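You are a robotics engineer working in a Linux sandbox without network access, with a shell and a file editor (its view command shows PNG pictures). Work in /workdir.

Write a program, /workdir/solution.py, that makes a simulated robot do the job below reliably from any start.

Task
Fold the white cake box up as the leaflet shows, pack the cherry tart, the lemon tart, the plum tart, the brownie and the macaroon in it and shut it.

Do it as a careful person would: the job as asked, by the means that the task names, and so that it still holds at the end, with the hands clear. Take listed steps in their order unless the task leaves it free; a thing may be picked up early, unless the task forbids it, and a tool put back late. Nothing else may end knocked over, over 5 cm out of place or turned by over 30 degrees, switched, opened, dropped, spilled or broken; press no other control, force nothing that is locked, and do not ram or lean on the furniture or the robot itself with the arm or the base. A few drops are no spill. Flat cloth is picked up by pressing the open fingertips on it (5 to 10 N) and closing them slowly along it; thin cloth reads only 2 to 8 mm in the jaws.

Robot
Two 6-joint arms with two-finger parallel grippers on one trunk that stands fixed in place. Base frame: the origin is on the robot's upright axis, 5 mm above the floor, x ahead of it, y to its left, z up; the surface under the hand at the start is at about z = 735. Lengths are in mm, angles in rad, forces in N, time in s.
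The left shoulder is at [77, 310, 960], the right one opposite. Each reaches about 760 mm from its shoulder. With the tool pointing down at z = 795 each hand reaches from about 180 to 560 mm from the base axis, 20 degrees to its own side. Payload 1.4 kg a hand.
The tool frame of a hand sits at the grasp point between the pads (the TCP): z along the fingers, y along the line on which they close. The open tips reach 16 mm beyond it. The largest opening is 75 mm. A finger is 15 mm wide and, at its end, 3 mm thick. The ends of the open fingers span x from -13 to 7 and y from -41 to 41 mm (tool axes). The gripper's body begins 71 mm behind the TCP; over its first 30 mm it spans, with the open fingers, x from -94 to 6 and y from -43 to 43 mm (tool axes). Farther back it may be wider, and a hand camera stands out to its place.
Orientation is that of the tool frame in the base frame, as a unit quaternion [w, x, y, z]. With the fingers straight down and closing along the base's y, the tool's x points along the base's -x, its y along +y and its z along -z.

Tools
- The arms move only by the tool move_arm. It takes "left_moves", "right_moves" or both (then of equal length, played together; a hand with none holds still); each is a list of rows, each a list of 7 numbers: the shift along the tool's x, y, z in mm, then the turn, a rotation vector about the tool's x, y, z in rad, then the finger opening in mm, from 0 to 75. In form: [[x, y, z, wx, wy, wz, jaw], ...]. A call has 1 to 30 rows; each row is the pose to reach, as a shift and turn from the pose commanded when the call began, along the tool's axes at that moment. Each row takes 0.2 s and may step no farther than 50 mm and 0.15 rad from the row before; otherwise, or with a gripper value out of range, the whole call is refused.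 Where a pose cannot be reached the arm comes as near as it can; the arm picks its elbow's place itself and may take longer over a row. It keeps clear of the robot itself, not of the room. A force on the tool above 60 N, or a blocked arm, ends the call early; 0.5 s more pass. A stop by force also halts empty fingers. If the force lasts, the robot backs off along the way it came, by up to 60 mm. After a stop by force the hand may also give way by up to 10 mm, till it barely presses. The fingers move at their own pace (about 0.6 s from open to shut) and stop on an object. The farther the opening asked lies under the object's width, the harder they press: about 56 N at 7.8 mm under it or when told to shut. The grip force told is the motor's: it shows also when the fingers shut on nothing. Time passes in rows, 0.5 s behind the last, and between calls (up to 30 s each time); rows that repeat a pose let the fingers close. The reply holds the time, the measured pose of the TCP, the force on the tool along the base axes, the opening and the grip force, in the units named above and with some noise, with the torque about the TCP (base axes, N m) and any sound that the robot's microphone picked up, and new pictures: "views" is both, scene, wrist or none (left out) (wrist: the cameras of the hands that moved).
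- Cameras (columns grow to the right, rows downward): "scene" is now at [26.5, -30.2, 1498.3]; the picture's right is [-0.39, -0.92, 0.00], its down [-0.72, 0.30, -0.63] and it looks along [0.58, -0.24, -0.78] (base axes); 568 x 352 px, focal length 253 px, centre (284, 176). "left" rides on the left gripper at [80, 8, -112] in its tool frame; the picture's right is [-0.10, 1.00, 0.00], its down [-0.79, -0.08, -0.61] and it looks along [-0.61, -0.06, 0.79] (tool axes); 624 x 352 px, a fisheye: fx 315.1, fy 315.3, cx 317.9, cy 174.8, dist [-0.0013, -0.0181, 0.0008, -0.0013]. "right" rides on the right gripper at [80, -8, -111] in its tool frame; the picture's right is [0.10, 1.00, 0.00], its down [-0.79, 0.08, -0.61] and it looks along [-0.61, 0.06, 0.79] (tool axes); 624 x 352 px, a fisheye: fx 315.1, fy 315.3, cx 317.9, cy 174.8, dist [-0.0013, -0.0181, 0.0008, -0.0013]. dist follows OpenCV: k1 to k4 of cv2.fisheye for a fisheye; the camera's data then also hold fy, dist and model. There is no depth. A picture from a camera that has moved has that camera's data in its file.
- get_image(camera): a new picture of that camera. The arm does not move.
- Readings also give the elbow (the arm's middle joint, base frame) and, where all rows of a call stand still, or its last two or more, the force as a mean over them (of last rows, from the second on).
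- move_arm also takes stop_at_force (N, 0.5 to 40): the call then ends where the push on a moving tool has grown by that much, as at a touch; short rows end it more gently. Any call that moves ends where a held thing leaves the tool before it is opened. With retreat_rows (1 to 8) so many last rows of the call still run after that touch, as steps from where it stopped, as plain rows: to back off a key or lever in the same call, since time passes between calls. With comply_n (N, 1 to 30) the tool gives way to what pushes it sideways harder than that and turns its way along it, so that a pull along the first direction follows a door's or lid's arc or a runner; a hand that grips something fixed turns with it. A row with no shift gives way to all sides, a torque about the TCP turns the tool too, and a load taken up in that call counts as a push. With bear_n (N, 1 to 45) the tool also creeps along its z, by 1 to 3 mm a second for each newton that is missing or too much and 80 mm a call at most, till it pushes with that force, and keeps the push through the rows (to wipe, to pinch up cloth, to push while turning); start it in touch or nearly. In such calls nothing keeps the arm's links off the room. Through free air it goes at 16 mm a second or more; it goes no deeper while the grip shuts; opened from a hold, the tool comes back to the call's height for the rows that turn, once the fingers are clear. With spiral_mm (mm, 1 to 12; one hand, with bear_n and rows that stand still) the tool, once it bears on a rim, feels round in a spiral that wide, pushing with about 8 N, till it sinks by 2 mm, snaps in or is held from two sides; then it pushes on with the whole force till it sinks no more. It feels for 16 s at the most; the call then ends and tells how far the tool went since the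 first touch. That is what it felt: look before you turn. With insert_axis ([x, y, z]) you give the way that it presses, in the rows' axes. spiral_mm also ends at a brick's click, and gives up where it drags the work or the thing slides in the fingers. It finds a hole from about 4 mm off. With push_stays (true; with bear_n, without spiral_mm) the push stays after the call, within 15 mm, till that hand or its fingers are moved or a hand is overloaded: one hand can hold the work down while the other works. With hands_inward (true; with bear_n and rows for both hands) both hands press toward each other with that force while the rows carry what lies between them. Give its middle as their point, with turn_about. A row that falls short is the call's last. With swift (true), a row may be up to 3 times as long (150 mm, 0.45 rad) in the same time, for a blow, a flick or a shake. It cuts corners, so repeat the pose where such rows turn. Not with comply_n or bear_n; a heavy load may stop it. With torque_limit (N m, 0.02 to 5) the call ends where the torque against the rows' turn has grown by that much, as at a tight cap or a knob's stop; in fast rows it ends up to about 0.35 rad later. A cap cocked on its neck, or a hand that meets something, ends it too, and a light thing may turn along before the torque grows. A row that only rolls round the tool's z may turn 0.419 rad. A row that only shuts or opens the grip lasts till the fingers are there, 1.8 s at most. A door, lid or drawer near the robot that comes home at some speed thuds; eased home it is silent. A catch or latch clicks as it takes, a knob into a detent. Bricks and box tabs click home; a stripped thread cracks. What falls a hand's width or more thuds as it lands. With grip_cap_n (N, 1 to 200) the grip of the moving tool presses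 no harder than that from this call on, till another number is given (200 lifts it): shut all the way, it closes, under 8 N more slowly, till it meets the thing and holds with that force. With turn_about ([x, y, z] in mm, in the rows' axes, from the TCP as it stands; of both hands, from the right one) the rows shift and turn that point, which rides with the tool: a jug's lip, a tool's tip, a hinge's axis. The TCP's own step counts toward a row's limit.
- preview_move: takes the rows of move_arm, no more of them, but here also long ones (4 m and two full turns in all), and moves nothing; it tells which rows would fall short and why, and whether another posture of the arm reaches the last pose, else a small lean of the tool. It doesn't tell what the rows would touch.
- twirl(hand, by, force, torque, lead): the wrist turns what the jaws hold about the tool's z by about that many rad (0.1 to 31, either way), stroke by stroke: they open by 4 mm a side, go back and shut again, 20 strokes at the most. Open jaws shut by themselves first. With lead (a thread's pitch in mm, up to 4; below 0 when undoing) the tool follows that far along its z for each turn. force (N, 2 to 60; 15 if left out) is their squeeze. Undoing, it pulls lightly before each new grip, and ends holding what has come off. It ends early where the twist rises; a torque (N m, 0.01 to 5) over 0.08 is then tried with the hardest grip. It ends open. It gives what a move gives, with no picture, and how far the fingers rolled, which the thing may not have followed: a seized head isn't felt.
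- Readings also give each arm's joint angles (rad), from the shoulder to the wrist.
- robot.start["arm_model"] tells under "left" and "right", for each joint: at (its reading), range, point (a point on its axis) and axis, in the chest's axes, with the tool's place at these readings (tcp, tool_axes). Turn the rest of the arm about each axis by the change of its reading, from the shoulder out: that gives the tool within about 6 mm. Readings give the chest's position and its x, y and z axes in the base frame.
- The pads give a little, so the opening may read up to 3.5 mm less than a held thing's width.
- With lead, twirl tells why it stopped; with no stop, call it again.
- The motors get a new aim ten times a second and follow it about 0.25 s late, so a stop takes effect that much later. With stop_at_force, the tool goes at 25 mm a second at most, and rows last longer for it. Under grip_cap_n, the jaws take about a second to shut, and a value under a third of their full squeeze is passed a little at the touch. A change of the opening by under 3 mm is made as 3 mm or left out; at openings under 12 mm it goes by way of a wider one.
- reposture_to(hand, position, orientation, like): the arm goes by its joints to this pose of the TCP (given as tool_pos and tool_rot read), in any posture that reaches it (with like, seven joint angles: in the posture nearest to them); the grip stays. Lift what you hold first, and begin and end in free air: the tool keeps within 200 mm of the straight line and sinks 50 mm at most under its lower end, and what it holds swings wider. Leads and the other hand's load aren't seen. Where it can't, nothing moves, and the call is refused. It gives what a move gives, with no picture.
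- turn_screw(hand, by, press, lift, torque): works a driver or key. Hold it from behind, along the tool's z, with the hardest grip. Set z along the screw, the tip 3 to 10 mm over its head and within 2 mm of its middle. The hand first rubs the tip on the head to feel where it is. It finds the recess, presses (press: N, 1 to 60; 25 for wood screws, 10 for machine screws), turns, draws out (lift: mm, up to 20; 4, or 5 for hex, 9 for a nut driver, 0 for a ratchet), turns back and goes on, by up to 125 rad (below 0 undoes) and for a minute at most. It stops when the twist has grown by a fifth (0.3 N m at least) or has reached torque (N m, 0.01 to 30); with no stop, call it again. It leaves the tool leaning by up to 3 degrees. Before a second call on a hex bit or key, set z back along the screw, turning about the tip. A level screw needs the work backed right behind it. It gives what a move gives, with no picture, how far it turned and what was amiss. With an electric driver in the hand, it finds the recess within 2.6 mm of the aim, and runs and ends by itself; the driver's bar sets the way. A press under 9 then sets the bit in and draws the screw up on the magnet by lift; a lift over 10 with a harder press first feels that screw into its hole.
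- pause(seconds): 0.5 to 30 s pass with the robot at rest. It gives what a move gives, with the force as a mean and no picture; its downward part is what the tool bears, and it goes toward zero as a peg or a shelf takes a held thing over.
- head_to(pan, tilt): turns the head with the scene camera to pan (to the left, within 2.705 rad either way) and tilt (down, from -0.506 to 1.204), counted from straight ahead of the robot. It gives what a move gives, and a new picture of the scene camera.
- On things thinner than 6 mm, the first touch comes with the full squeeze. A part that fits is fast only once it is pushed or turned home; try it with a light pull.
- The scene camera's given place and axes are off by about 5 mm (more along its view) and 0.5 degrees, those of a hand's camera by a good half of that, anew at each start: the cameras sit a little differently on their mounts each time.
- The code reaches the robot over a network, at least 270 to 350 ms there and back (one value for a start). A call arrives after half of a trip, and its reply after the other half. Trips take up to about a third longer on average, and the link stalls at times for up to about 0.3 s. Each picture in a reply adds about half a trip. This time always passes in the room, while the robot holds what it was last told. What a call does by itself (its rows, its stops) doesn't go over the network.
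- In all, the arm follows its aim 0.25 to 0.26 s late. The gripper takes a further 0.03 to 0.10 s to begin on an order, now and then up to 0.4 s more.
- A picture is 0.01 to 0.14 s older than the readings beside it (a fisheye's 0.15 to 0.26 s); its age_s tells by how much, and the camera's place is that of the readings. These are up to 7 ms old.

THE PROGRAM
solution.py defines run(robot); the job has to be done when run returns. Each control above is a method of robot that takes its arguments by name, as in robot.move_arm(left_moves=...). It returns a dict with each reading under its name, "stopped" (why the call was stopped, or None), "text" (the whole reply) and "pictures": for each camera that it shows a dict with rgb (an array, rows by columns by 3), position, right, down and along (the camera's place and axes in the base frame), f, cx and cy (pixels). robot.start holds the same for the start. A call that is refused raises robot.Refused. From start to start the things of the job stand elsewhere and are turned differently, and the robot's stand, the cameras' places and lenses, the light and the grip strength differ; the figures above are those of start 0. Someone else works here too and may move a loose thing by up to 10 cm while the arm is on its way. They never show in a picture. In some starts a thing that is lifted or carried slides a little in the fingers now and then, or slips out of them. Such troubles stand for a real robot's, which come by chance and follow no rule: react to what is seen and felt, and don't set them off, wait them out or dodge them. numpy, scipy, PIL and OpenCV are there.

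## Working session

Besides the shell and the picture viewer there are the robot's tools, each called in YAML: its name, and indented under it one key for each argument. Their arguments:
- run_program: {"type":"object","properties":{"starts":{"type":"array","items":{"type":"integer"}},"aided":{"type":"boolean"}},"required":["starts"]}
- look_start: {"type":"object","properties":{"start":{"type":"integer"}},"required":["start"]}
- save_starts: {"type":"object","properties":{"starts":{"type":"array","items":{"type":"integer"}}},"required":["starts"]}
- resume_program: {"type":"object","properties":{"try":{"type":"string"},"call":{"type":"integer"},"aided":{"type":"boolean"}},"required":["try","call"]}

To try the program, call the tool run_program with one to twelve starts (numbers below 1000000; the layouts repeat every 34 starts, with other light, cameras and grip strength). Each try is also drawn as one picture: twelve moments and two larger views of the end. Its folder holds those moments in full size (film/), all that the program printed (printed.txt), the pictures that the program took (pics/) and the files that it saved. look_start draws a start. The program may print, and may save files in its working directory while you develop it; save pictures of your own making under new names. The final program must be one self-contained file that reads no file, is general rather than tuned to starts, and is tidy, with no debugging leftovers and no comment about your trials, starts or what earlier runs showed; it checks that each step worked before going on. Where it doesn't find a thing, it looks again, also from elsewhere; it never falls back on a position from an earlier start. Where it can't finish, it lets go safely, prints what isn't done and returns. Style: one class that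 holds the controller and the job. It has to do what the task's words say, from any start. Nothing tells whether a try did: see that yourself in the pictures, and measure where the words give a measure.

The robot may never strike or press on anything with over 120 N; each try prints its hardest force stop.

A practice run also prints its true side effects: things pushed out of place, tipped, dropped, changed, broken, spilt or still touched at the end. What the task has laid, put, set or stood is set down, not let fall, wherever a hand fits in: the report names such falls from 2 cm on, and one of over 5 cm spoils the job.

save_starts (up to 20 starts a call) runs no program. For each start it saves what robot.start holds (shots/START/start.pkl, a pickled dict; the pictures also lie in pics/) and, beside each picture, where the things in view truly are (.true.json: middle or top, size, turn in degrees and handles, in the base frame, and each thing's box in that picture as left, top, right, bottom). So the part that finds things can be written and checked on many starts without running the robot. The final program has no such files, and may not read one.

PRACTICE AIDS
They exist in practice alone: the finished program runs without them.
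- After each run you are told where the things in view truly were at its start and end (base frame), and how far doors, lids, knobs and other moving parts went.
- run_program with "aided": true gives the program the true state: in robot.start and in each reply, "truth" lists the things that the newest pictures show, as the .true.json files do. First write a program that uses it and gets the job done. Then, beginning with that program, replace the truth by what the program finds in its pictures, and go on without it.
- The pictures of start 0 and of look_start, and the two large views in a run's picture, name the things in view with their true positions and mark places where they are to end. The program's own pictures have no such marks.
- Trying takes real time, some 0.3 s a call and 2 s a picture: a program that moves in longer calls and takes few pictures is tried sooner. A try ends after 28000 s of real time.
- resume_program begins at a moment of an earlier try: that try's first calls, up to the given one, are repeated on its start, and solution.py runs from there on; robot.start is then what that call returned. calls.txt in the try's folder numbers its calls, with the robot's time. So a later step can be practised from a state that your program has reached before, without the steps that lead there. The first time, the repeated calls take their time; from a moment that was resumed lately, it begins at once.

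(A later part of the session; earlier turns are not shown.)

```bash
cd /workdir/dev; cat p6_pack.py p7_shut.py p8_job.py
```

```text
    # ------------------------------------------------------------------ finding the pastries

    def learn_white(self, view):
        """Notes the colour in which a camera shows the empty floor of the box."""
        floor = apply(self.box(), self.skin['floor'])[None, :, :2]
        rgb, shown = self.from_above(view, floor, self.x[2] + CARD)
        if shown.mean() > .3:
            self.white.setdefault(view[0], np.median(rgb[shown], 0))

    @staticmethod
    def mottling(brightness):
        """From 0 where a close picture is as smooth as the board to 1 where it is as mottled as the macaroon."""
        grain = np.abs(cv2.GaussianBlur(brightness, (0, 0), 1.3) - cv2.GaussianBlur(brightness, (0, 0), 2.6))
        grain = cv2.medianBlur(np.clip(4000 * grain, 0, 255).astype(np.uint8), 15)
        return np.interp(cv2.erode(grain, cv2.getStructuringElement(cv2.MORPH_ELLIPSE, (15, 15))), (28, 45), (0, 1))

    def looks(self, view, kind):
        """For each pixel its colour, and how much that is like a pastry's: from -1 to 1, and 0 where it is hidden."""
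        name, picture, _, mask = view
        red, green, blue = np.log((cv2.GaussianBlur(picture['rgb'].astype(np.float32), (0, 0), .7) + 8) / (self.white[name] + 8)).T
        colour = np.array([red - green, green - blue, (red + green + blue) / 3]).T
        odds = {each: (1 + (((colour - mean) / spread) ** 2).sum(2) / 12) ** -7.5 / np.prod(spread)
                for each, (mean, spread) in COLOURS.items()}
        own = odds[kind] + sum(odds[each] for each in IN_GLARE.get(kind, ())) / 2
        if kind == 'macaroon' and name != 'scene':
            own = own + self.mottling(colour[..., 2]) * (odds['board'] + odds['crust'])
        likeness = (2 * own / (sum(odds.values()) + .02) - 1) * (1 - mask)
        return np.dstack([colour, np.pad(likeness[1:-1, 1:-1], 1)]).astype(np.float32)

    def spot(self, view, kind, places):
        """How well a pastry shows at the best of the places (x, y, z, yaw), and that place made exact."""
        looks, camera = self.looks(view, kind), self.camera(*view[:2])

        def pixels(points):
            return project(view[1], apply(inverse(camera), points))

        def merits(spots, near):
            face = PASTRIES[kind].face @ about(UP, near[3]).T
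            rim = face[ConvexHull(pixels(near[:3] + face), qhull_options='QJ').vertices]
            rim, middle = finer([*rim, rim[0]], 32 // len(rim) or 1)[1:], (rim.max(0) + rim.min(0)) / 2
            rings = np.array([sample(looks, pixels(spots[:, None] + middle + scale * (rim - middle)))
                              for scale in (.35, .7, .86, .95, 1.05, 1.14, 1.3, 1.6)])
            patch = (rings[:4, ..., 3] - rings[4:, ..., 3]).mean((0, 2)) / 2
            edge = np.linalg.norm((rings[3] - rings[4]) * [2, 2, 1, 0], axis=2)
            return patch * (.6 + .8 * (edge / (edge + .5)).mean(1))

        likeness = sample(cv2.blur(looks[..., 3], (5, 5)), pixels(places[None, :, :3] + PASTRIES[kind].face.mean(0)))[0]
        places = places[np.argsort(-likeness)[:1500]]
        best = places[merits(places[:, :3], np.median(places[:30], 0)).argmax()]
        axes = np.array([[1, 0, 0], [0, 1, 0], 3 * unit(best[:3] + 15 * UP - camera[:3, 3]) * (view[0] != 'scene')])
        level, shifts = best[2], np.array(list(product((0, -1, 1, -2, 2), repeat=3))) @ axes
        for size in (3, 1.5, 1.5, .7):
            spots, trials = best[:3] + size * shifts, []
            for turn in range(-4, 5) if kind == 'brownie' else [0]:
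                near = best + [0, 0, 0, 3.5 * size * turn]
                merit = merits(spots, near) - ((spots[:, 2] - level) / 30) ** 2
                trials.append((merit.max(), np.r_[spots[merit.argmax()], near[3]]))
            merit, best = max(trials, key=lambda trial: trial[0])
        return merit, best

    def contents(self):
        """Points all over the pastries that are in the box."""
        return apply(self.box(), np.vstack([np.zeros((0, 3)), *self.packed.values()]))

    @staticmethod
    def pastry_points(kind, place):
        return apply(pose(about(UP, place[3]), place[:3]), filled(PASTRIES[kind].body))

    def in_box(self, places):
        return np.all(np.abs((places[..., :2] - self.x[:2]) @ self.box()[:2, :2]) < PANELS['floor'][3][1], -1)

    def stowed(self, kind, place):
        """Whether a pastry lies where the lid's wings and flap will pass it. At the last try anywhere in the box has to do."""
        points = apply(inverse(self.box()), self.pastry_points(kind, place))
        return inside(UNDER_LID, points).all() or self.failures == TRIES - 1 and self.in_box(place)

    def note_pastry(self, kind, place):
        self.loose.pop(kind, None)
        if self.stowed(kind, place):
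            self.packed[kind] = apply(inverse(self.box()), self.pastry_points(kind, place))
        else:
            self.loose[kind] = place

    def find_pastries(self, view):
        """Looks all over the table for the pastries that are not yet known to be in the box."""
        level = self.x[2] + np.where(self.in_box(GRID), CARD, BOARD * self.board)
        places, self.loose = np.dstack([GRID, level, 0 * level])[::2, ::2][self.table[::2, ::2] > 0], {}
        for kind in PASTRIES:
            if kind not in self.packed:
                taken = np.vstack([self.contents(), *(self.pastry_points(*item) for item in self.loose.items())])
                merit, place = self.spot(view, kind, places[cdist(places[:, :2], taken[::3, :2]).min(1, initial=99) > 12])
                if merit > .17:
                    self.note_pastry(kind, place)

    def find_near(self, hand, reply, kind, place):
        """Finds a pastry exactly in a hand's picture, close to where it should be."""
        places = np.array([[dx, dy, 0, 0] for dx, dy in product(range(-36, 37, 4), repeat=2)]) + place
        merit, found = self.spot(self.views({hand: reply['pictures'][hand]})[0], kind, places)
        if merit < .3 or np.linalg.norm(found[:2] - place[:2]) > 25:
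            raise Trouble(f'the {kind} is not where it was')
        self.note_pastry(kind, found)

    # ------------------------------------------------------------------ packing

    @staticmethod
    def gripping(grasp, height, jaw):
        R = about(UP, grasp.heading) @ about([0, 1, 0], -grasp.pitch) @ np.diag([-1., 1, -1])
        point = np.add(grasp[:3], [*polar(-grasp.short, grasp.heading), grasp.waist + grasp.pitch / 12 + height])
        return Way(pose(R, point) @ pose(p=5 * UP - TIP), float(jaw))

    def carrying(self, start, end, jaw):
        """Waypoints that take a held pastry up from one grasp and across to above another."""
        return [self.gripping(Grasp(*grasp)._replace(z=self.x[2] + CARRY), 0, jaw) for grasp in np.linspace(start, end, 7)]

    @staticmethod
    def grasps(hand, place, step, manner):
        """Grasps at a place (x, y, z, yaw), a step apart in heading; those that point away from the shoulder first."""
        out = place[:3] - SHOULDER[hand]
        natural = np.degrees(np.arctan2(out[1], out[0]))
        turns = np.arange(-180, 180, step) + (place[3] - natural) % step
        return [Grasp(*place[:3], natural + turn, *manner) for turn in sorted(turns, key=abs) if abs(turn) < 110]

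    def grasp_room(self, hand, grasp, jaw, points, table):
        """The room for a hand at a pastry. Little has to do, and at a pinch the hand may graze what lies about."""
        ways = [self.gripping(grasp, height, jaw) for height in (0, 25, 55)]
        least = min(apply(ways[0].pose, np.vstack(BODY))[:, 2].min() - table, *(self.ease(hand, way) for way in ways))
        for way in ways:
            if least > -5:
                least = min(least, self.clearance(hand, way, points, PARKED[OTHER[hand]]))
        return 1 + (3.5 if least > 0 else .2) * least

    def berth(self, hand, kind):
        """The next free place in the box: the corners, from the one farthest from the hand's shoulder, then the middle."""
        berths = apply(self.box(), np.insert(np.multiply(BERTHS, (.9 if kind == 'brownie' else 1., 1)), 2, CARD, 1))
        berths[:4] = berths[np.argsort(-np.linalg.norm(berths[:4] - SHOULDER[hand], axis=1))]
        return berths[cdist(berths[:, :2], self.contents()[:, :2]).min(1, initial=27).argmax()]

    def pack_stances(self, kind, hands=HANDS, shift=np.zeros(3)):
        """The hand, its grasp of a pastry where that lies, and its grasp where it sets it down in the box.

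        The shift tells how far from where the head saw them the things round the pastry lie for the hand.
        A hand that leans far sees the pastry badly, so that counts as too little room if moving the box could spare it.
        """
        if kind not in self.loose or self.stowed(kind, self.loose[kind]):
            return AMPLE, None
        place, width, chosen, upright = self.loose[kind], PASTRIES[kind].width, {}, []
        board = np.insert(GRID[self.board & (np.linalg.norm(GRID + shift[:2] - place[:2], axis=2) > 60)][::5], 2, self.x[2] + BOARD, 1)
        points = np.vstack([self.scenery['standing'], self.box_points(), self.contents(), board,
                            *(self.pastry_points(*item) for item in self.loose.items() if item[0] != kind)])
        points = points[points[:, 2] > self.x[2] + 6]

        def room(option):
            hand, (pitch, short) = option
            manner = pitch, short, PASTRIES[kind].waist
            least, start = self.roomiest(self.grasps(hand, place, 90 if kind == 'brownie' else 15, manner),
                                         lambda grasp: self.grasp_room(hand, grasp, width + 24, points + shift, self.x[2] + shift[2]))
            if least < 0:
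                return least

            def end_room(end):
                own = self.grasp_room(hand, end, width + 12, points, self.x[2])
                return own if own < 0 else min(own, 3.5 * self.room(hand, self.carrying(start, end, width), points))

            own, end = self.roomiest(self.grasps(hand, np.r_[self.berth(hand, kind), 0], 15, (min(pitch, 48), *manner[1:])), end_room)
            chosen[option] = (hand, start, end)
            upright.append(pitch < 50 and least > 3 * ENOUGH)
            return min(least, own, ENOUGH - 1 if pitch > 50 and any(upright) else own)

        hands = sorted(hands, key=lambda hand: np.linalg.norm(place[:3] - SHOULDER[hand]))
        least, option = self.roomiest([*product(hands, product((25, 35, 15, 44, 5), [0])),
                                       *product(hands, [(52, 0), (59, 0), (59, 6), (59, 11)])], room)
        return least, chosen.get(option)

    def set_jaws(self, hand, jaw, rows):
        """Moves the jaws with a light grip while the arm stands still."""
        way = self.goal[hand] = self.goal[hand]._replace(jaw=float(jaw))
        if self.call('move_arm', grip_cap_n=2.5, **{hand + '_moves': [[0.] * 6 + [way.jaw]] * rows})['stopped']:
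            self.note_halt(HANDS)
            self.move(**{hand: [way]})

    def holds(self, hand, force=.6):
        return self.reading[hand + '_gripper_width'] > 18 and self.reading[hand + '_grasp_force'] > force

    def close_on(self, hand, kind, way):
        """Brings the open jaws exactly to a waypoint round a pastry, and shuts them till they just hold it.

        Jaws that shut in one go overshoot, so they close on a brittle pastry step by step. As they make
        no small moves, each step goes by way of a wider opening.
        """
        aim = way.pose
        for _ in range(3):
            self.move(**{hand: [way._replace(pose=aim)]}, speed=80, hold=1)
            error = gap(self.tool(hand), way.pose)[:3]
            if np.linalg.norm(error) < 1.6:
                break
            aim = pose(p=np.clip(.8 * error, -4, 4)) @ aim
            if self.solve(hand, aim) is None:
                break
        if PASTRIES[kind].brittle:
            for jaw in PASTRIES[kind].width - np.arange(-.5, 9, .4):
                self.set_jaws(hand, jaw + 4.5, 2)
                self.set_jaws(hand, jaw, 4)
                if self.holds(hand, 1.5):
                    break
        else:
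            self.set_jaws(hand, 0, 9)
        if not self.holds(hand):
            raise Trouble(f'the jaws did not close on the {kind}')

    def take(self, kind):
        """Looks at a pastry with one hand, from ever closer, and grips it. Returns the hand and the grasps, as pack_stances does."""
        hands, seen = HANDS, self.loose[kind][:3].copy()
        for looks in range(6):
            room, choice = self.pack_stances(kind, hands, self.loose[kind][:3] - seen)
            if room < 0 or choice is None:
                raise Trouble(f'no hand gets at the {kind}')
            hand, start, _ = choice
            at = partial(self.gripping, start, jaw=PASTRIES[kind].width + 24)
            hands, above = [hand], at(max(30 if looks else 50, start.pitch))
            off = np.linalg.norm(gap(self.goal[hand].pose, above.pose) * [1, 1, 1, 40, 40, 40])
            if looks > 1 and off < 6 * looks:
                self.move(**{hand: [above]}, speed=80)
                self.close_on(hand, kind, at(0))
                return choice
            self.calibrate(hand)
            self.park(OTHER[hand])
            reply = self.move(**{hand: [above] if off < 45 else self.route(hand, above.pose, above.jaw)}, hold=2, views='wrist')
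            self.find_near(hand, reply, kind, np.r_[self.loose[kind][:2], seen[2], self.loose[kind][3]])
        raise Trouble(f'the {kind} keeps moving')

    def set_down(self, hand, kind, grasp):
        at, jaw = partial(self.gripping, grasp), self.goal[hand].jaw
        self.move(**{hand: [self.carrying(grasp, grasp, jaw)[0], at(10, jaw), at(-2, jaw)._replace(speed=25)]}, speed=80, hold=1)
        jaw = PASTRIES[kind].width + 12
        return self.move(**{hand: [at(0, jaw)] * 6 + [at(40, jaw), at(52, 70)]}, speed=80, hold=2, views='wrist')

    def pack(self, kind, _):
        """Takes a pastry from wherever it lies now and sets it down in the box."""
        self.park(*HANDS)
        reply = self.call('get_image', camera='scene')
        self.see(reply)
        self.find_pastries(self.views(reply['pictures'])[0])
        if kind in self.loose:
            hand, start, end = self.take(kind)
            berth, across = apply(inverse(self.box()), end[:3]), self.carrying(start, end, self.goal[hand].jaw)
            reply = self.move(**{hand: across}, speed=110, hold=2, views='both')
            if not self.holds(hand):
                raise Trouble(f'the {kind} slipped out of the jaws')
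            try:
                self.see(reply)
                if np.linalg.norm(apply(self.box(), berth) - end[:3]) > 25:
                    raise Trouble('the box has moved')
            except Trouble:
                self.move(**{hand: across[::-1]}, speed=110)
                self.set_down(hand, kind, start)
                raise
            end = Grasp(*apply(self.box(), berth), *end[3:])
            self.find_near(hand, self.set_down(hand, kind, end), kind, np.array(end[:4]))
        if kind not in self.packed:
            raise Trouble(f'the {kind} is not seen well inside the box')

    # ------------------------------------------------------------------ shutting

    def behind(self, stance, point, lean=60, force=(0, 0), finger=1):
        """The lower (1) or upper (-1) fingertip of a wide open hand at a point (out, up) from the back crease."""
        return self.fingertip(self.crease('back'), stance, point, -lean, 75, force, finger * 37.5)

    def before(self, stance, point):
        """The tip of a shut hand at a point (out, up) from the front crease."""
        return self.fingertip(self.crease('front'), stance, point, -45, 0)

    def tucking(self, stance, point, force=(0, 0)):
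        """The outer fingertip at a point (out, up) from the front crease, the inner one placed to keep the lid down."""
        return self.fingertip(self.crease('front'), stance, point, -28, 36, force, 18)

    def on_lid(self, stance, height, jaw, press=0.):
        """The inner fingertip at a height over the front of the lid, the outer one clear of it."""
        return self.fingertip(self.crease('front'), stance, (-46, height), -10, jaw, (0, -press), -jaw / 2)

    def lid_ways(self, stance):
        """The upper finger swings the lid over while the lower one comes to stand behind the box; the hand leaves."""
        at = partial(self.behind, stance)
        arc = finer([(190, np.clip(self.angle('back') + .8 * self.angle('lid') - 8, 23, 62)), (170, 62), (80, 90)], 5)
        swing = [self.behind(stance._replace(pitch=stance.pitch + 14), polar(*arc[0]) + [45, z], finger=-1) for z in (25, 0)]
        swing += [at(polar(*point), finger=-1) for point in arc]
        swing += [at((18, 8), force=(-1.5, 0)), at((2, 5), force=(-2, -1.5)), at((2, 2), force=(-2, -4))._replace(speed=30),
                  at((2, 2), force=(-2, -18)), at((2, 2), 50, (-2, -18))]
        return swing, [at((2, 2), 52), at((20, 30), 55), at((50, 90), 50), at((90, 130), 45)]

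    def shut_stances(self):
        """Stances at the front and at the back of the box, for when the board is empty."""
        points, chosen = np.vstack([self.scenery['standing'], self.scenery['board'] - 20 * UP]), {}

        def front_ways(front):
            return [self.before(front, (12, 24)), self.before(front, (35, 130)),
                    self.tucking(front, (-20, 165)), self.tucking(front, (-15, 46)), self.on_lid(front, 39, 70), self.on_lid(front, 80, 70)]

        def room(rear):
            swing, leave = self.lid_ways(rear)
            least = self.room('right', [*swing[::3], swing[-1], leave[-1]], points)
            if least > 0:
                own, chosen[rear] = self.roomiest(self.stances(['left'], [0], (8, 18, 28, 0)),
                                                  lambda front: self.room('left', front_ways(front), points, swing[-1]))
                least = min(least, own)
            return least

        least, rear = self.roomiest(self.stances(['right'], [0], (12, 0, 22, 28)), room)
        return least, (chosen.get(rear), rear)

    def on_flap(self, distance, off=0.):
        """The point (out, up) from the front crease that lies off the flap's outer face, at a distance from its crease."""
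        point = [0, PANELS['flap'][1][1] + distance, -off]
        return apply(inverse(self.crease('front')) @ self.box() @ self.panel_poses()['flap'], point)[1:]

    def tucking_tips(self):
        """Where (out, up) from the front crease the left hand's inner and outer fingertip are."""
        both = TIP + np.outer([-.5, .5], [0, self.goal['left'].jaw, 0])
        return np.array(sorted(apply(inverse(self.crease('front')) @ self.tool('left'), both)[:, 1:].tolist()))

    def tuck(self, stance):
        """One finger bends the flap in behind the front wall, while the other keeps the lid down."""
        at, lid = partial(self.tucking, stance), partial(self.on_lid, stance)
        over = np.maximum(self.on_flap(21, 25), self.on_flap(0))
        down = [at(point, force) for point, force in (((-14, 112), (-.5, -.6)), ((-13, 85), (-2, -.8))) if point[1] < over[1] - 28]
        self.move(left=[at((35, over[1])), at(over), at(self.on_flap(21)), *down], speed=60)
        for push in range(3, 9):
            reply = self.move(left=[at((-16, 66), (-push, -.8))], speed=40, hold=3, views='both')
            self.loosen(8, 2, back=(86, 2), lid=(78, 3), flap=(88, 12))
            self.see(reply)
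            root = self.on_flap(0)
            if (root + LENGTH['flap'] * unit(self.tucking_tips()[1] - root))[0] < -11.5:
                break
        else:
            raise Trouble('the flap did not bend far enough')
        for press in np.arange(2, 8, 1.2):
            self.move(left=[at((-13, 45), (-push, -press))], speed=30, hold=3)
            if self.tucking_tips()[0, 1] < 63.5:
                break
        else:
            raise Trouble('the flap did not go in behind the front wall')
        self.move(left=[lid(60, 36, press - .5), *[lid(58, 70, press - .5)] * 3], speed=50)

    def press_lid(self, stance):
        """The finger on the lid presses it home, and rises for a look; again if it was not felt to go right down."""
        lid = partial(self.on_lid, stance, jaw=70)
        for again in range(3):
            if again:
                self.move(left=[lid(130), lid(70)], speed=80)
            for press in (6, 9):
                self.move(left=[lid(39, press=press)], speed=50, hold=3)
                height = self.tucking_tips()[0, 1]
                if height < 42:
                    break
            self.loosen(6, 2, back=(87, 2), lid=(95, 2), flap=(84, 5))
            self.see(self.move(left=[lid(39), lid(130), self.before(stance, (60, 130))], speed=70, hold=6, views='both'), 'lid')
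            if height < 44 or not self.lid_level(14):
                break
        if not self.lid_level(9):
            raise Trouble('the lid did not go right down')

    def bring_down(self, front, rear):
        """One hand swings the lid over and stops the box; the other tucks the flap in."""
        at = partial(self.before, front)
        self.park(*HANDS)
        self.hover('right', lambda: self.lid_ways(rear)[0][0])
        self.hover('left', lambda: at((25, 60)))
        stop, (swing, leave) = [at((25, 60)), at((12, 24)), at((2, 24))], self.lid_ways(rear)
        self.move(left=stop, speed=60, hold=1)
        try:
            self.move(right=swing, speed=60, hold=2)
            self.loosen(6, 2, back=(90, 2), lid=(58, 6))
            self.see(self.move(left=[at((10, 26)), at((38, 70)), at((35, 130))], speed=80, hold=2, views='both'))
            self.tuck(front)
            self.press_lid(front)
        except Trouble:
            self.loosen(40, 8, back=(47, 6), lid=(SET * (self.angle('lid') - FLEX), 10), flap=(58, 8))
            self.move(left=[self.tucking(front, (45, 150))._replace(jaw=70.), at((60, 110)), *stop], speed=80)
            self.move(right=swing[::-1], speed=60)
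            raise
        self.loosen(back=(87, 2), lid=(95, 2))
        self.see(self.move(right=leave, left=[self.goal['left']], speed=80, hold=8, views='both'), 'back', 'lid')

    def lid_level(self, within=5):
        return self.angle('back') > 80 and abs(self.angle('back') + self.angle('lid') - 182) < within

    def shut(self, choice):
        """Brings the lid down, if it is not, and sees with both hands away that it lies level and hides the pastries."""
        if not self.lid_level():
            self.bring_down(*choice)
        self.park(*HANDS)
        view = self.views(self.call('get_image', camera='scene')['pictures'])[0]
        places = {kind: np.r_[apply(self.box(), [*points.mean(0)[:2], CARD]), 0] for kind, points in self.packed.items()}
        if not self.lid_level() or sum(self.spot(view, kind, place[None])[0] > .17 for kind, place in places.items()) > 1:
            self.loosen(back=(52, 8), lid=(48, 8), flap=(55, 10))
            raise Trouble('the lid does not stay down')

    # ------------------------------------------------------------------ the job

    def steps(self):
        def flap(what, name):
            return Step(what, [name], partial(self.flap_stance, name), partial(self.fold_flap, name))

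        def ear(what, name):
            return Step(f'fold the {what} ear in', [PANELS[name][0], name], partial(self.ear_stances, name), partial(self.fold_ear, name))

        def side(what, pick):
            return Step(what, ['sideR', 'sideL'], partial(self.side_stance, pick), lambda choice: self.fold_flap(*choice))

        return [side('fold one side up', max), side('fold the other side up', min),
                ear('right back', 'bearR'), ear('left back', 'bearL'), ear('right front', 'fearR'), ear('left front', 'fearL'),
                flap('crease the top of the front wall', 'top'), flap('fold the front wall up', 'front'),
                Step('roll the inner wall over and lock its tabs', ['front', 'inner'], self.roll_stances, self.double_wall),
                flap('fold the right wing in', 'wingR'), flap('fold the left wing in', 'wingL'), flap('fold the flap in', 'flap'),
                Step('fold the back wall up', ['back'], self.raise_stances, self.raise_back),
                Step('bring the box to where it can be shut', [], self.shut_stances, lambda _: None),
                *(Step(f'pack the {kind}', [], partial(self.pack_stances, kind), partial(self.pack, kind)) for kind in PASTRIES),
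                Step('shut the lid', ['back', 'lid', 'flap'], self.shut_stances, self.shut)]

    def let_go(self):
        """Takes both hands off the work and parks them. Returns those that could not be parked."""
        hands = sorted(HANDS, key=lambda each: np.linalg.norm(self.goal[each].push[:3]))
        for hand in hands * 3:
            if hand in hands:
                with suppress(Trouble, self.robot.Refused):
                    self.lift_off(hand)
                    hands.remove(hand)
        return hands

    def look_again(self, creases):
        """Finds how the box is after a failure: from the head while no arm hides it, then from one hand after the other."""
        with suppress(Trouble):
            self.see(self.call('get_image', camera='scene'), *creases)
        for hand in sorted(self.calibrated or ['right'], reverse=self.failures % 2):
            with suppress(Trouble):
                return self.see(self.travel(hand, self.vantage(hand, self.x[:3], 290), 75., hold=2, views='both'), *creases)
            self.park(hand)
        raise Trouble('the box is not seen as it should be')

    def attempt(self, steps):
        """Does the first of the steps, with further tries if it fails. Tells whether it is done."""
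        for self.failures in range(TRIES):
            try:
                if self.failures:
                    self.look_again(steps[0].creases)
                steps[0].do(self.make_room(steps))
                return True
            except (Trouble, self.robot.Refused) as trouble:
                self.failed(steps[0].what, trouble)
        return False

    def failed(self, what, trouble):
        print(f'A try to {what} failed: {trouble}.')
        self.let_go()

    def work(self):
        try:
            self.survey()
        except (Trouble, self.robot.Refused) as trouble:
            print(f'Nothing is done: {trouble}.')
        else:
            try:
                self.draw_board()
            except (Trouble, self.robot.Refused) as trouble:
                self.failed('draw the board nearer', trouble)
            steps = self.steps()
            while steps and self.attempt(steps):
                steps.pop(0)
            print(f'Not done: {", ".join(step.what for step in steps)}.' if steps else 'The box is folded, packed and shut.')
        for hand in self.let_go():
            print(f'The {hand} hand could not be parked.')
```

```bash
cd /workdir/dev; cat p4_fold.py p5_plan.py
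```

```text
    # ------------------------------------------------------------------ placing fingers at a crease

    def crease(self, name, along=0.):
        """A frame on the underside of a panel's crease: x along it, y away from the parent, z up from the parent."""
        parent, point, away, _ = PANELS[name]
        R = np.array([[away[1], -away[0], 0], [*away, 0], UP]).T
        return self.box() @ self.panel_poses()[parent] @ pose(R, [*point, 0]) @ pose(p=[along, 0, 0])

    @staticmethod
    def fingertip(frame, stance, point, tilt, jaw, force=(0, 0), offset=0.):
        """The end of the fingers at a point (out, up) from a crease, exerting a force (out, up) there.

        The jaws close across the crease, and the tilt raises the outer finger. The offset tells how far
        outward from the middle of the jaws the point lies.
        """
        R = about([1, 0, 0], tilt)
        point, force = np.array([stance.along, *point]), frame[:3, 1:3] @ force
        M = (frame @ pose(R @ about([0, 1, 0], -stance.flip * stance.pitch), point + .1 * abs(stance.pitch) * R[:, 2])
             @ pose(np.diag([-stance.flip, stance.flip, -1.]), [0, -offset, 0]) @ pose(p=-TIP))
        return Way(M, float(np.clip(jaw, 0, 75)), np.r_[force, np.cross(apply(frame, point) - M[:3, 3], force)])

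    def astride(self, frame, stance, inset, tilt, jaw, height=0., press=0., share=0., shove=0.):
        """The inner fingertip on the card inside a crease, the outer one beyond it, where it bears a share of the press."""
        way = self.fingertip(frame, stance, (-inset - 2.5, CARD + height), tilt, jaw, (-shove, -press), -jaw / 2 - 2.5)
        return way._replace(push=way.push - np.r_[0, 0, 0, share * press * jaw * frame[:3, 0]])

    @staticmethod
    def stances(hands, alongs, pitches):
        """All stances of these kinds, those from early in each list first."""
        stances = [Stance(*kind) for kind in product(hands, (1, -1), alongs, pitches)]
        return sorted(stances, key=lambda s: 3 * hands.index(s.hand) + .7 * alongs.index(s.along) + 2 * pitches.index(s.pitch))

    def hover(self, hand, make):
        """Brings a hand to the waypoint that make() gives and looks, till the box is seen to have stayed."""
        for _ in range(4):
            way = make()
            self.see(self.travel(hand, way.pose, way.jaw, hold=2, views='both', grip=200))
            if np.linalg.norm(gap(way.pose, make().pose) * [1, 1, .3, 100, 100, 100]) < 15:
                return
        raise Trouble('the box keeps moving')

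    # ------------------------------------------------------------------ bending a flap against a braced finger

    def profile(self, name):
        """Length and angle of a flap out to the corner that a finger takes; how far out and up the flap reaches."""
        poses = self.panel_poses()
        to_crease = inverse(self.crease(name)) @ self.box()
        chain = {'top': ('top', 'inner'), 'front': ('front', 'top', 'inner')}.get(name, (name,))
        ends = [apply(to_crease @ poses[part], [*(np.add(PANELS[part][1], LENGTH[part] * np.array(PANELS[part][2]))), CARD / 2])
                for part in chain]
        y, z = ends[int(name == 'top' or name == 'front' and self.angle(name) < FLAT)][1:] - [0, CARD / 2]
        return np.hypot(y, z), np.degrees(np.arctan2(z, y)), max(0., *(end[1] for end in ends)), max(end[2] for end in ends)

    @staticmethod
    def stroke(length, inset, start, target):
        """Tilts, jaw openings and flap angles of a stroke.

        The hand first rolls the flap up without sliding on its edge; if the flap is then steep enough
        to slide, the jaws close on to the target.
        """
        def edge(angle, tilt):
            """The opening at which the outer finger touches the flap, and how far up the finger its edge lies."""
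            root = polar(CARD / 2, angle - 90 - tilt) + polar(inset + 2.5, -tilt) + polar(CARD / 2, -90 - tilt)
            end = root + polar(length, angle - tilt)
            at_tip = root[0] + (end[0] - root[0]) * np.clip(-root[1] / (end[1] - root[1] + 1e-9), 0, 1)
            return max(end[0], at_tip if angle > 90 else 0) - 2.5, end[1]

        first = -np.degrees(np.arctan2(CARD, length + inset + 6)) if start < FLAT else 0.
        path, angle, grip = [], start, edge(start, first)[1]
        for tilt in np.linspace(first, TILT, 9):
            while angle < min(target, 88 + tilt) and edge(angle + .5, tilt)[1] <= grip:
                angle += .5
            path.append((tilt, edge(angle, tilt)[0], angle))
        if angle > STEEP:
            path += [(TILT, edge(step, TILT)[0], step) for step in np.linspace(angle, target, int(abs(target - angle) / 9) + 2)[1:]]
        return path

    def flap_stance(self, name):
        frame, points = self.crease(name), self.obstacles(box=False)

        def room(stance):
            at = partial(self.astride, frame, stance, 36)
            ways = [self.astride(frame, stance, 22, HEEL, 75, press=PRESS, share=.5), at(TILT, 18, press=PRESS),
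                    at(TILT, 60, press=PRESS), at(0, 75, 90 if name == 'front' else 75)]
            least = self.room(stance.hand, ways, points)
            return least + 12 * (least > 8 and not stance.pitch)

        alongs = {'side': (0, -25, 25, -50, 50), 'wing': (0, -25, 25), 'flap': (0, -25, 25)}.get(name[:4], (0,))
        return self.roomiest(self.stances(('right', 'left'), alongs, (0, 12, 22)), room)

    def side_stance(self, pick):
        """Of the sides still to be folded, the one that pick (max or min) takes by its room."""
        names = sorted(('sideR', 'sideL'), key=self.angle)
        plans = {name: self.flap_stance(name) for name in names[:1 + int(self.angle(names[1]) < 74)]}
        name = pick(sorted(plans, reverse=True), key=lambda each: min(plans[each][0], AMPLE))
        return plans[name][0], (name, plans[name][1])

    def level_on(self, hand, at, axis):
        """Rolls a pressing hand from its outer fingertip towards the inner one. Returns the tilt at which both bear."""
        most = -np.inf
        for tilt in np.arange(HEEL, 1.5, .7):
            moment = axis @ self.move(**{hand: [at(tilt)]})[hand + '_moment']
            most = max(most, moment)
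            if moment < most - .6:
                return tilt - .35
        return HEEL + 1 if most < 0 else -2.

    def approach(self, name, stance, target):
        """Brings a hand over a flap. Returns the stroke to make and the maker of its waypoints."""
        def plan():
            length, start, extent, height = self.profile(name)
            inset = min(48. if name == 'front' else 36., 68 - extent)
            at = partial(self.astride, self.crease(name), stance, inset)
            return at(0, 75, max(height + 20, 58)), self.stroke(length, inset, max(0., start), target + start - self.angle(name)), at

        if np.linalg.norm(gap(self.goal[stance.hand].pose, plan()[0].pose) * [1, 1, .3, 100, 100, 100]) > 25:
            self.hover(stance.hand, lambda: plan()[0])
        return plan()

    def prise(self, name, stance, misses):
        """Lifts a flat flap by friction on its edge, with the outer fingertip starting on the table. Returns as bend does.

        The top of the front wall is pinched gently, or the crease next to it would bend in its stead.
        """
        def bearable(press):
            way = at(HEEL, 75, press=press, share=.5)
            return self.off_trunk(hand, way) > 2 and (press <= PRESS + 6 or self.give(hand, self.joints(hand), way.push)[1] < .19)

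        above, ((_, width, start), *path), at = self.approach(name, stance, 90)
        hand, gentle, spare = stance.hand, name == 'top', at.args[2] - 10
        pinch, gentle_pinch, most, shove = PRISES[misses]
        press = next((press for press in np.arange(most - 6 * gentle, PRESS, -3) if bearable(press)), PRESS)
        pressing, shove = partial(at, jaw=75, press=press, share=.5), shove - 3 * self.slippery
        self.move(**{hand: [above, at(HEEL, 75, 10), at(HEEL, 75, 2)._replace(speed=30), pressing(HEEL)]}, speed=100)
        first = self.level_on(hand, pressing, self.crease(name)[:3, 0])
        ways = [pressing(first + 6.5 * part, share=.5 - .2 * part, shove=shove * min(6 * part, 1))._replace(jaw=width - spare)
                for part in np.linspace(-.25, 1, 21).clip(0) ** 1.5]
        path = [point for point in path if first + 7 < point[0] and (gentle or point[0] < 17)]
        ways += [pressing(tilt, jaw=jaw, share=.35 * (1 - tilt / TILT), shove=shove)._replace(jaw=jaw - spare) for tilt, jaw, _ in path]
        self.move(**{hand: ways}, speed=20, grip=gentle_pinch if gentle else pinch)
        return path[-1][2] - start + self.angle(name), at

    def bend(self, name, stance, target):
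        """One stroke on a flap that stands off the table; it stays held. Returns the angle planned and the maker of the waypoints."""
        above, ((_, width, start), *path), at = self.approach(name, stance, target)
        _, last_jaw, last_angle = path[-1]
        reached, low = last_angle - start + self.angle(name), name not in ('front', 'top') and start < 20
        through, spare = reached > target - 3, 9 + 9 * low
        ways = [above._replace(speed=100), at(0, 75, 5)._replace(speed=100), at(0, 75, -1)._replace(speed=30), at(0, 75, press=PRESS),
                *[at(0, width, press=PRESS)._replace(jaw=width - spare)] * 5]
        for tilt, jaw, angle in path:
            pinch = jaw - spare * (angle < last_angle - 5 or not through)
            way = at(tilt, jaw, press=PRESS, shove=-1.5 * self.slippery)
            ways.append(way._replace(jaw=float(np.clip(pinch, last_jaw * through, 75))))
        self.move(**{stance.hand: ways}, speed=45 - 15 * low, hold=8 if through else 1, grip=8 if name == 'top' else 13 + 2 * low)
        return reached, at

    def unbend(self, hand, at, height):
        """Lets a bent flap go, rises and takes pictures."""
        jaw, tilt = self.reading[hand + '_gripper_width'], np.degrees(np.linalg.norm(gap(at(0, 75).pose, self.goal[hand].pose)[3:]))
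        ways = [at(tilt - 4, min(jaw + 15, 75), press=PRESS), at(tilt / 2, min(max(jaw + 15, 65), 75), press=PRESS / 2),
                at(0, 75, press=8), at(0, 75, 3), at(0, 75, height)]
        return self.move(**{hand: ways}, speed=90, hold=2, grip=200, views='both')

    def fold_flap(self, name, stance):
        """Strokes a flap till it is seen to rest steeply enough. Once the card has slid on the table, the strokes hold it back."""
        target, wanted, enough = FOLDS[name.rstrip('RL')]
        self.calibrate(stance.hand)
        self.park(OTHER[stance.hand])
        misses = 0
        for _ in range(18):
            before = self.angle(name)
            if before >= (enough if misses else wanted) or misses == len(PRISES):
                break
            if name != 'front' and before < FLAT + 9 * (misses > 0):
                reached, at = self.prise(name, stance, misses)
            else:
                reached, at = self.bend(name, stance, target)
            drift = gap(self.tool(stance.hand), self.goal[stance.hand].pose)[:3] @ self.crease(name)[:3, 1]
            self.slippery |= drift > 20 and not misses
            reply = self.unbend(stance.hand, at, 90 if name == 'front' else 65)
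            self.loosen(**{name: (max(before, SET * (min(reached, 150) - FLEX)), 8)})
            self.see(reply, name, highest=self.angle(name) + 16)
            misses = (misses + 1) * (self.angle(name) < before + 2)
            if self.juts_out():
                break
        if self.angle(name) < enough:
            raise Trouble('a flap springs back too far')

    # ------------------------------------------------------------------ holding the card down

    def holding(self, hold, height=0., press=0.):
        """Both open fingertips on the card, or at a height above it."""
        frame = self.box() @ pose(about(UP, hold.heading), [hold.u, hold.v, CARD])
        return self.fingertip(frame, Stance(hold.hand, -1, 0, hold.pitch), (0, height), 0, 75, (0, -press))

    def hold_down(self, hold):
        at = partial(self.holding, hold)
        self.hover(hold.hand, lambda: at(65))
        self.move(**{hold.hand: [at(65), at(6), at(-1)._replace(speed=30), at(0, PRESS)]}, speed=100, hold=1)

    def lift_off(self, hand):
        """Stops pressing, opens the jaws if they grip, and parks the hand."""
        way, width = self.goal[hand], self.reading[hand + '_gripper_width']
        jaw = min(width + 18, 75.) if width > 3 else way.jaw
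        if way.push.any() or jaw > way.jaw + 3:
            self.move(**{hand: [way._replace(jaw=jaw), way._replace(jaw=jaw, push=way.push / 6), Way(way.pose, jaw)]}, hold=1)
        self.park(hand)

    # ------------------------------------------------------------------ the ears

    def ear_ways(self, name, stance):
        """The back of the inner finger hooks the ear round, the jaws pinch it to its side wall and let it go."""
        side = PANELS[name][0]
        frame, sense = self.crease(side), -np.prod(np.sign(PANELS[name][1]))
        flare = LENGTH[side] * np.cos(np.radians(np.clip(self.angle(side), 75, 90)))

        def at(inner, outer, beyond, height=12):
            return self.astride(frame, stance._replace(along=sense * (83.2 + beyond)), inner, 0, inner + outer, height)

        pinch = 6.5 if name.startswith('bear') else 22.5
        end = 36 + .6 * stance.pitch if stance.flip == sense else 52 - .3 * stance.pitch
        path = finer([(-17 - flare, 29 + flare, end), (2 - flare, 10 + flare, end), (16, 10 + flare, end - 6),
                      (28, 10 + flare, end - 21), (33, 9 + flare, 5), (28, 4, -18), (pinch, 1.5, -28)], 3)
        away = finer([path[-1], (30, 2, -24), (52, 2, -20)], 3)
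        return (at(*path[0], 62), [at(*point) for point in path],
                [at(*point) for point in away] + [at(52, 16, -20), at(52, 16, -20, 62), at(37, 38, 5, 75)])

    def ear_stances(self, name):
        """A stance at the ear for one hand, and a hold on the card for the other."""
        points, ways, holds = self.obstacles(box=False), {}, {}
        aside = -45 * np.sign(PANELS[name][1][0])
        places = {'left': (-60, -115) if name.startswith('bear') else (-162,),
                  'right': (190,) if name.startswith('bear') else (60, 115)}
        for hand, heading in zip(HANDS, (-90, 90)):
            options = [Hold(hand, u, v, heading + turn, pitch)
                       for pitch, u, v, turn in product((38, 25), (0, aside), places[hand], (0, -30, 30)) if v > -160 or not turn]
            holds[OTHER[hand]] = options
        alone, chosen = {}, {}

        def hold_room(stance, hold):
            held = self.holding(hold, 0, PRESS)
            if hold not in alone:
                alone[hold] = self.room(hold.hand, [held, self.holding(hold, 65)], points)
            return min(alone[hold], self.room(stance.hand, ways[stance], points, held) - 8) if alone[hold] > 0 else alone[hold]

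        def room(stance):
< truncated lines 249-393 >
...olding(option, 75)], points)

        points = self.obstacles(box=False)
        least, hold = self.roomiest([Hold(hand, 0, -80, heading, pitch)
                                     for pitch, hand, heading in product((0, 12, 24), HANDS, (90, -90))], room)
        if least > 0:
            self.park(OTHER[hold.hand])
            self.hover(hold.hand, lambda: self.holding(hold, 75))
            ways = [self.holding(hold, 75)]
            for v in (-79, -83, -75):
                at = partial(self.holding, hold._replace(v=v))
                ways += [at(52), at(42)._replace(speed=30), *[at(42, 17)] * 4, at(42), at(55)]
            self.move(**{hold.hand: ways + ways[:1]}, speed=80); rep(self,hold.hand,'front',*WATCH)

    def double_wall(self, pair):
        """Rolls the inner wall down, if it is not, and locks its tabs in the floor."""
        def over(height):
            return self.fingertip(self.crease('front'), stance, (-12, height), 0, 50)

        holder, roller = pair
        stance = self.upright(roller)[1]
        if self.clicks < 2:
            if self.angle('front') + self.angle('top') + self.angle('inner') > 245:
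                self.park(holder.hand)
                self.hover(roller.hand, lambda: over(70))
                self.move(**{roller.hand: [over(70), over(16)]}, speed=80)
            else:
                self.roll_down(holder, roller)
            self.squeeze_home(stance)
            self.park(roller.hand)
            self.lift_off(holder.hand)
        if self.clicks or self.angle('front') > 80:
            self.press_home()
        if self.clicks < 2:
            raise Trouble('the tabs did not click home')
        self.loosen(**LOCKED)
        self.rims = self.rim_points(locked=True)

    # ------------------------------------------------------------------ the back wall

    def raise_ways(self, wing, stance):
        """A hand takes the lid by a wing, swings it up about the back crease, lets it back to where it rests and leaves."""
        hinge, frame = self.crease('back'), self.crease(wing)

        def at(angle, lift=0., jaw=0., height=11.):
            swung = hinge @ pose(about([1, 0, 0], max(0., angle - self.angle('back')))) @ inverse(hinge) @ frame
            return self.fingertip(swung, stance, (0, height), 0, jaw, (0, lift))

        swing = finer([(0, 0), (12, 7), (28, 7), (56, 4), (85, 4), (85, 4), (60, 2), (35, 0)], 3)
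        return [at(0, 0, 40, 62), at(0, 0, 40), *[at(0)] * 8], [at(*point) for point in swing], [*[at(35, 0, 36)] * 4, at(35, 0, 36, 70)]

    def raise_stances(self):
        """A hold on the floor for the left hand, and a wing with a stance at it for the right one."""
        points, chosen = self.obstacles(box=False), {}

        def room(option):
            take, swing, leave = self.raise_ways(*option)
            least = self.room('right', [take[0], *swing[::6], leave[-1]], points)
            if least > 0:
                aside = -30 * np.sign(PANELS[option[0]][1][0])
                holds = [Hold('left', aside, v, heading, pitch) for v in (40, 25) for pitch in (30, 38) for heading in (-90, -75, -60, -120)]
                own, chosen[option] = self.roomiest(holds, lambda hold: self.room(
                    'left', [self.holding(hold, 0, PRESS)], points, swing[12]) if self.ease('left', self.holding(hold, 65)) > 0 else -1)
                least = min(least, own)
            return least

        options = [(wing, Stance('right', -side, along * side, -backward))
                   for backward, along in product((33, 24), (9, 30)) for wing, side in (('wingR', 1), ('wingL', -1))]
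        least, option = self.roomiest(options, room)
        return least, (chosen.get(option), option)

    def raise_back(self, choice):
        hold, option = choice
        self.park('right')
        self.hold_down(hold)
        self.hover('right', lambda: self.raise_ways(*option)[0][0])
        take, swing, leave = self.raise_ways(*option)
        self.move(right=take + swing, speed=60, grip=30)
        reply = self.move(right=leave, speed=80, hold=2, grip=200, views='both')
        self.loosen(back=(35, 8))
        self.see(reply, 'back')
        if self.angle('back') + self.angle('lid') < 27:
            raise Trouble('the back wall did not come up')
        self.park('right')
        self.lift_off('left')

    # ------------------------------------------------------------------ moving the box to where the arms reach

    @staticmethod
    def laid(places, points):
        """Points of the box frame, seen from above, for each place (x, y, yaw) of the box."""
        spots = (places[:, 0] + 1j * places[:, 1])[:, None] + np.exp(1j * places[:, 2:]) * (points[:, 0] + 1j * points[:, 1])
        return np.dstack([spots.real, spots.imag])

    def footing(self, places):
        """For places of the box: how far it keeps from other things, and how far its floor and all of it are on the table."""
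        points = apply(inverse(self.box()), self.box_points())[:, :2]
        hull = points[ConvexHull(points).vertices]
        outline = cells(self.laid(places, finer([*hull, hull[0]], 6)))
        floor = cells(self.laid(places, np.array(PANELS['floor'][3])))
        return sample(self.free, outline).min(1), sample(self.table, floor).min(1), sample(self.table, outline).min(1)

    def juts_out(self):
        """Whether the box has slid too far over the table's edge."""
        return self.footing(self.x[None, PLACE])[1][0] < -45

    def slide_path(self, target):
        """Places along the shortest clear way for the box to the target; None if there is none."""
        middle = apply(inverse(self.box()), self.box_points()).mean(0, keepdims=True)
        ends = np.array([self.x[PLACE], target])
        ends[:, :2] = self.laid(ends, middle)[:, 0]
        turn, paths = wrapped(target[2] - self.x[5]), []
        for by in [turn] + [turn - 2 * np.pi * np.sign(turn)] * int(abs(turn) > 2):
            ends[1, 2] = ends[0, 2] + by
            for dx, dy, share in product(range(-120, 121, 30), range(-120, 121, 30), (.5, .1, .9)):
                via = np.array([*ends[:, :2].mean(0) + [dx, dy], ends[0, 2] + by * share])
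                paths.append(finer([ends[0], via, ends[1]], 6 + int(4 * abs(turn))))
        paths = np.array(sorted(paths, key=lambda path: np.linalg.norm(np.diff(path, axis=0) * [1, 1, 150], axis=1).sum()))
        places = paths.reshape(-1, 3)
        places[:, :2] = self.laid(places, -middle)[:, 0]
        free, floor, _ = (part.reshape(len(paths), -1) for part in self.footing(places))
        clear = (free.min(1) > min(free[0, 0] - 1, 12)) & (floor.min(1) > min(floor[0, 0] - 1, -60))
        return places.reshape(paths.shape)[clear.argmax()] if clear.any() else None

    def pinching(self, grip, place, height=18, jaw=0):
        """The jaws round a wall of the box, if that lay at the place."""
        name, stance, tilt = grip
        x = self.x.copy()
        x[PLACE] = place
        return self.fingertip(self.box(x) @ inverse(self.box()) @ self.crease(name), stance,
                              polar(height, 90 - tilt) + [-3.4 if name == 'front' else 1, 0], tilt, jaw)

    def slide_grip(self, path):
        """The wall, stance and tilt by which the box gets farthest along a path, and that part of the path."""
        points, best = self.obstacles(box=False), (1, None)
        own = self.box_points()
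        at_first = np.vstack([points, own[own[:, 2] > self.x[2] + 75], self.contents()])
        walls = [name for name in ('sideR', 'sideL', 'front') if self.angle(name) > 70]
        tilts = (0,) if 'front' in walls else (0, 20)
        for tilt, stance, name in product(tilts, self.stances(('right', 'left'), (0, 35, -35), (0, 15, 28)), walls):
            at = partial(self.pinching, (name, stance, tilt))
            if self.room(stance.hand, [at(path[0], z, 44) for z in (18, 70)], at_first) > 3:
                count = 0
                while count < len(path) and self.room(stance.hand, [at(path[count], z) for z in (18, 70)], points) > 3:
                    count += 1
                best = max(best, (count, (name, stance, tilt)), key=lambda item: item[0])
                if count == len(path):
                    break
        return best[1], path[:best[0]]

    def slide(self, target):
        """Takes the box by a standing wall and slides it to a place, with new grips as they are needed."""
        for _ in range(6):
            if np.linalg.norm(target[:2] - self.x[:2]) < 8 and abs(wrapped(target[2] - self.x[5])) < .05:
                return
            path = self.slide_path(target)
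            grip, path = (None, None) if path is None else self.slide_grip(path)
            if grip is None:
                break
            hand, at = grip[1].hand, partial(self.pinching, grip)
            self.calibrate(hand)
            self.park(OTHER[hand])
            self.hover(hand, lambda: at(self.x[PLACE], 70, 44))
            if np.linalg.norm(path[0, :2] - self.x[:2]) > 10:
                continue
            here, there = self.x[PLACE], path[-1]
            self.move(**{hand: [at(here, 70, 44), at(here, 18, 44), at(here)]}, speed=80, hold=9, grip=25)
            if self.reading[hand + '_gripper_width'] > 14:
                raise Trouble('the jaws did not close on the wall')
            self.move(**{hand: [at(place) for place in path[1:]]}, speed=70, hold=2)
            self.x[PLACE] = there
            self.see(self.move(**{hand: [at(there, 18, 44)] * 3 + [at(there, 70, 44)]}, speed=80, hold=2, grip=200, views='both'))
        raise Trouble('the box cannot be slid to where the arms reach it')

    def draw(self, spots, shift, points):
        """Presses the tip of a shut hand on one of the spots that spots() gives, draws it along and takes pictures."""
        def ways(option):
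            index, hand, lean = option
            spot = spots()[index] + .1 * lean * UP
            R, force = self.downward(hand, spot, lean=lean), -12 * UP

            def at(offset, push=0 * UP):
                return Way(pose(R, spot + offset - R @ TIP), 0., np.r_[push, np.cross(R @ TIP, push)])

            return [at(60 * UP), at(5 * UP), at(-UP)._replace(speed=30), at(0, force), at(0, force + 4 * unit(shift)),
                    at(shift, force + 4 * unit(shift)), at(shift, force), at(shift + 3 * UP), at(shift + 70 * UP)]

        room, option = self.roomiest(product(range(len(spots())), ('right', 'left'), (20, 35, 45)),
                                     lambda each: self.room(each[1], ways(each), points))
        if room < 0:
            raise Trouble('a fingertip has no room to draw a thing nearer')
        hand = option[1]
        self.calibrate(hand)
        self.park(OTHER[hand])
        self.hover(hand, lambda: ways(option)[0])
        return self.move(**{hand: ways(option)}, speed=60, hold=2, views='both')

    def draw_board(self):
        """Draws the board a little nearer if a pastry on it lies at the very end of both arms' reach."""
        far = any(min(np.linalg.norm((place[:3] - SHOULDER[hand])[:2]) for hand in HANDS) > FAR for place in self.loose.values())
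        if far and sample(depth(self.board), cells(self.box_points() - NUDGE)[None]).max() < -8:
            spots = np.insert(GRID[depth(self.board) > 18][::2], 2, self.x[2] + BOARD, 1)
            spots = spots[np.argsort(np.abs(spots[:, 1] - spots[:, 1].mean()) + spots[:, 0] / 2)[:60]]
            pastries = [self.pastry_points(*item) for item in self.loose.items()]
            self.draw(lambda: spots, NUDGE, np.vstack([self.scenery['standing'], *pastries]))
            self.park(*HANDS)
            self.take_stock(self.views(self.call('get_image', camera='scene')['pictures'])[0])

    def drag(self, step):
        """Draws the box under a fingertip to a place near by where the step has room, if there is one."""
        shifts = np.array([shift for shift in product(range(-180, 121, 15), range(-240, 241, 15), [0]) if any(shift)])
        shifts = shifts[np.argsort(np.linalg.norm(shifts, axis=1) + np.linalg.norm(self.x[PLACE] + shifts - WORKPLACE, axis=1) / 2)]
        places = self.x[PLACE] + shifts
        free, floor, _ = self.footing(np.vstack([places + 10 * unit(shifts), self.x[PLACE]]))
        best, shift = 0, None
        for i in np.flatnonzero((free > min(free[-1] - 1, 12))[:-1] & (floor[:-1] > 15)):
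            merit = self.prospects(places[i], [step])
            if merit > best + .03:
                best, shift = merit, shifts[i] + 10 * unit(shifts[i])
            if best > 1.3:
                break
        if shift is not None:
            reply = self.draw(lambda: apply(self.box(), [[0, 60, CARD]]), shift, self.obstacles())
            self.x[PLACE] += shift
            self.loosen(20, 8)
            self.see(reply)

    def prospects(self, place, steps):
        """For how many of the steps in a row there is room to spare with the box at a place; the fraction tells how much."""
        saved, rooms, count = self.x, [], 0
        self.x = saved.copy()
        self.x[PLACE] = place
        for step in steps:
            rooms.append(step.plan()[0])
            if rooms[-1] < ENOUGH + 5:
                break
            count += 1
        self.x = saved
        return count + min(AMPLE, *rooms[:count or 1]) / AMPLE / 2

    def best_place(self, steps, margin=8):
        """A free place for the box at which the most steps can be done; None if the first can be done nowhere.

        The floor keeps a margin to the table's edge, or juts out a little if it has to.
        """
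        shifts = np.array(list(product(range(-75, 136, 15), range(-225, 126, 25), np.radians(range(-40, 41, 8)))))
        places = WORKPLACE + shifts
        free, floor, whole = self.footing(places)
        cost = ((shifts / [30, 60, .22]) ** 2).sum(1) + np.clip(20 - whole, 0, 60) / 12
        places = places[[i for i in np.argsort(cost) if free[i] > 18 and floor[i] > margin]]
        best, few = (0, None), [*places[:24], *places[24:300:8], *places[300::25]]
        for count, place in enumerate([*few, *places[24:]]):
            if best[0] > len(steps) or best[0] > 1 and count >= len(few):
                break
            merit = self.prospects(place, steps)
            if merit > best[0] and self.slide_path(place) is not None:
                best = (merit, place)
        return best[1] if best[0] > 1 or margin < 0 else self.best_place(steps, -30)

    def make_room(self, steps):
        """Moves the box if the first of the steps lacks room. Returns how the hands stand for that step."""
        room, choice = steps[0].plan()
        if room < ENOUGH or self.juts_out():
            if self.slide_grip([self.x[PLACE]] * 2)[0] is None or self.failures == 2:
                self.drag(steps[0])
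            elif (place := self.best_place(steps)) is not None:
                self.slide(place)
            room, choice = steps[0].plan()
        if room < 0:
            raise Trouble('the arms do not reach')
        return choice
```

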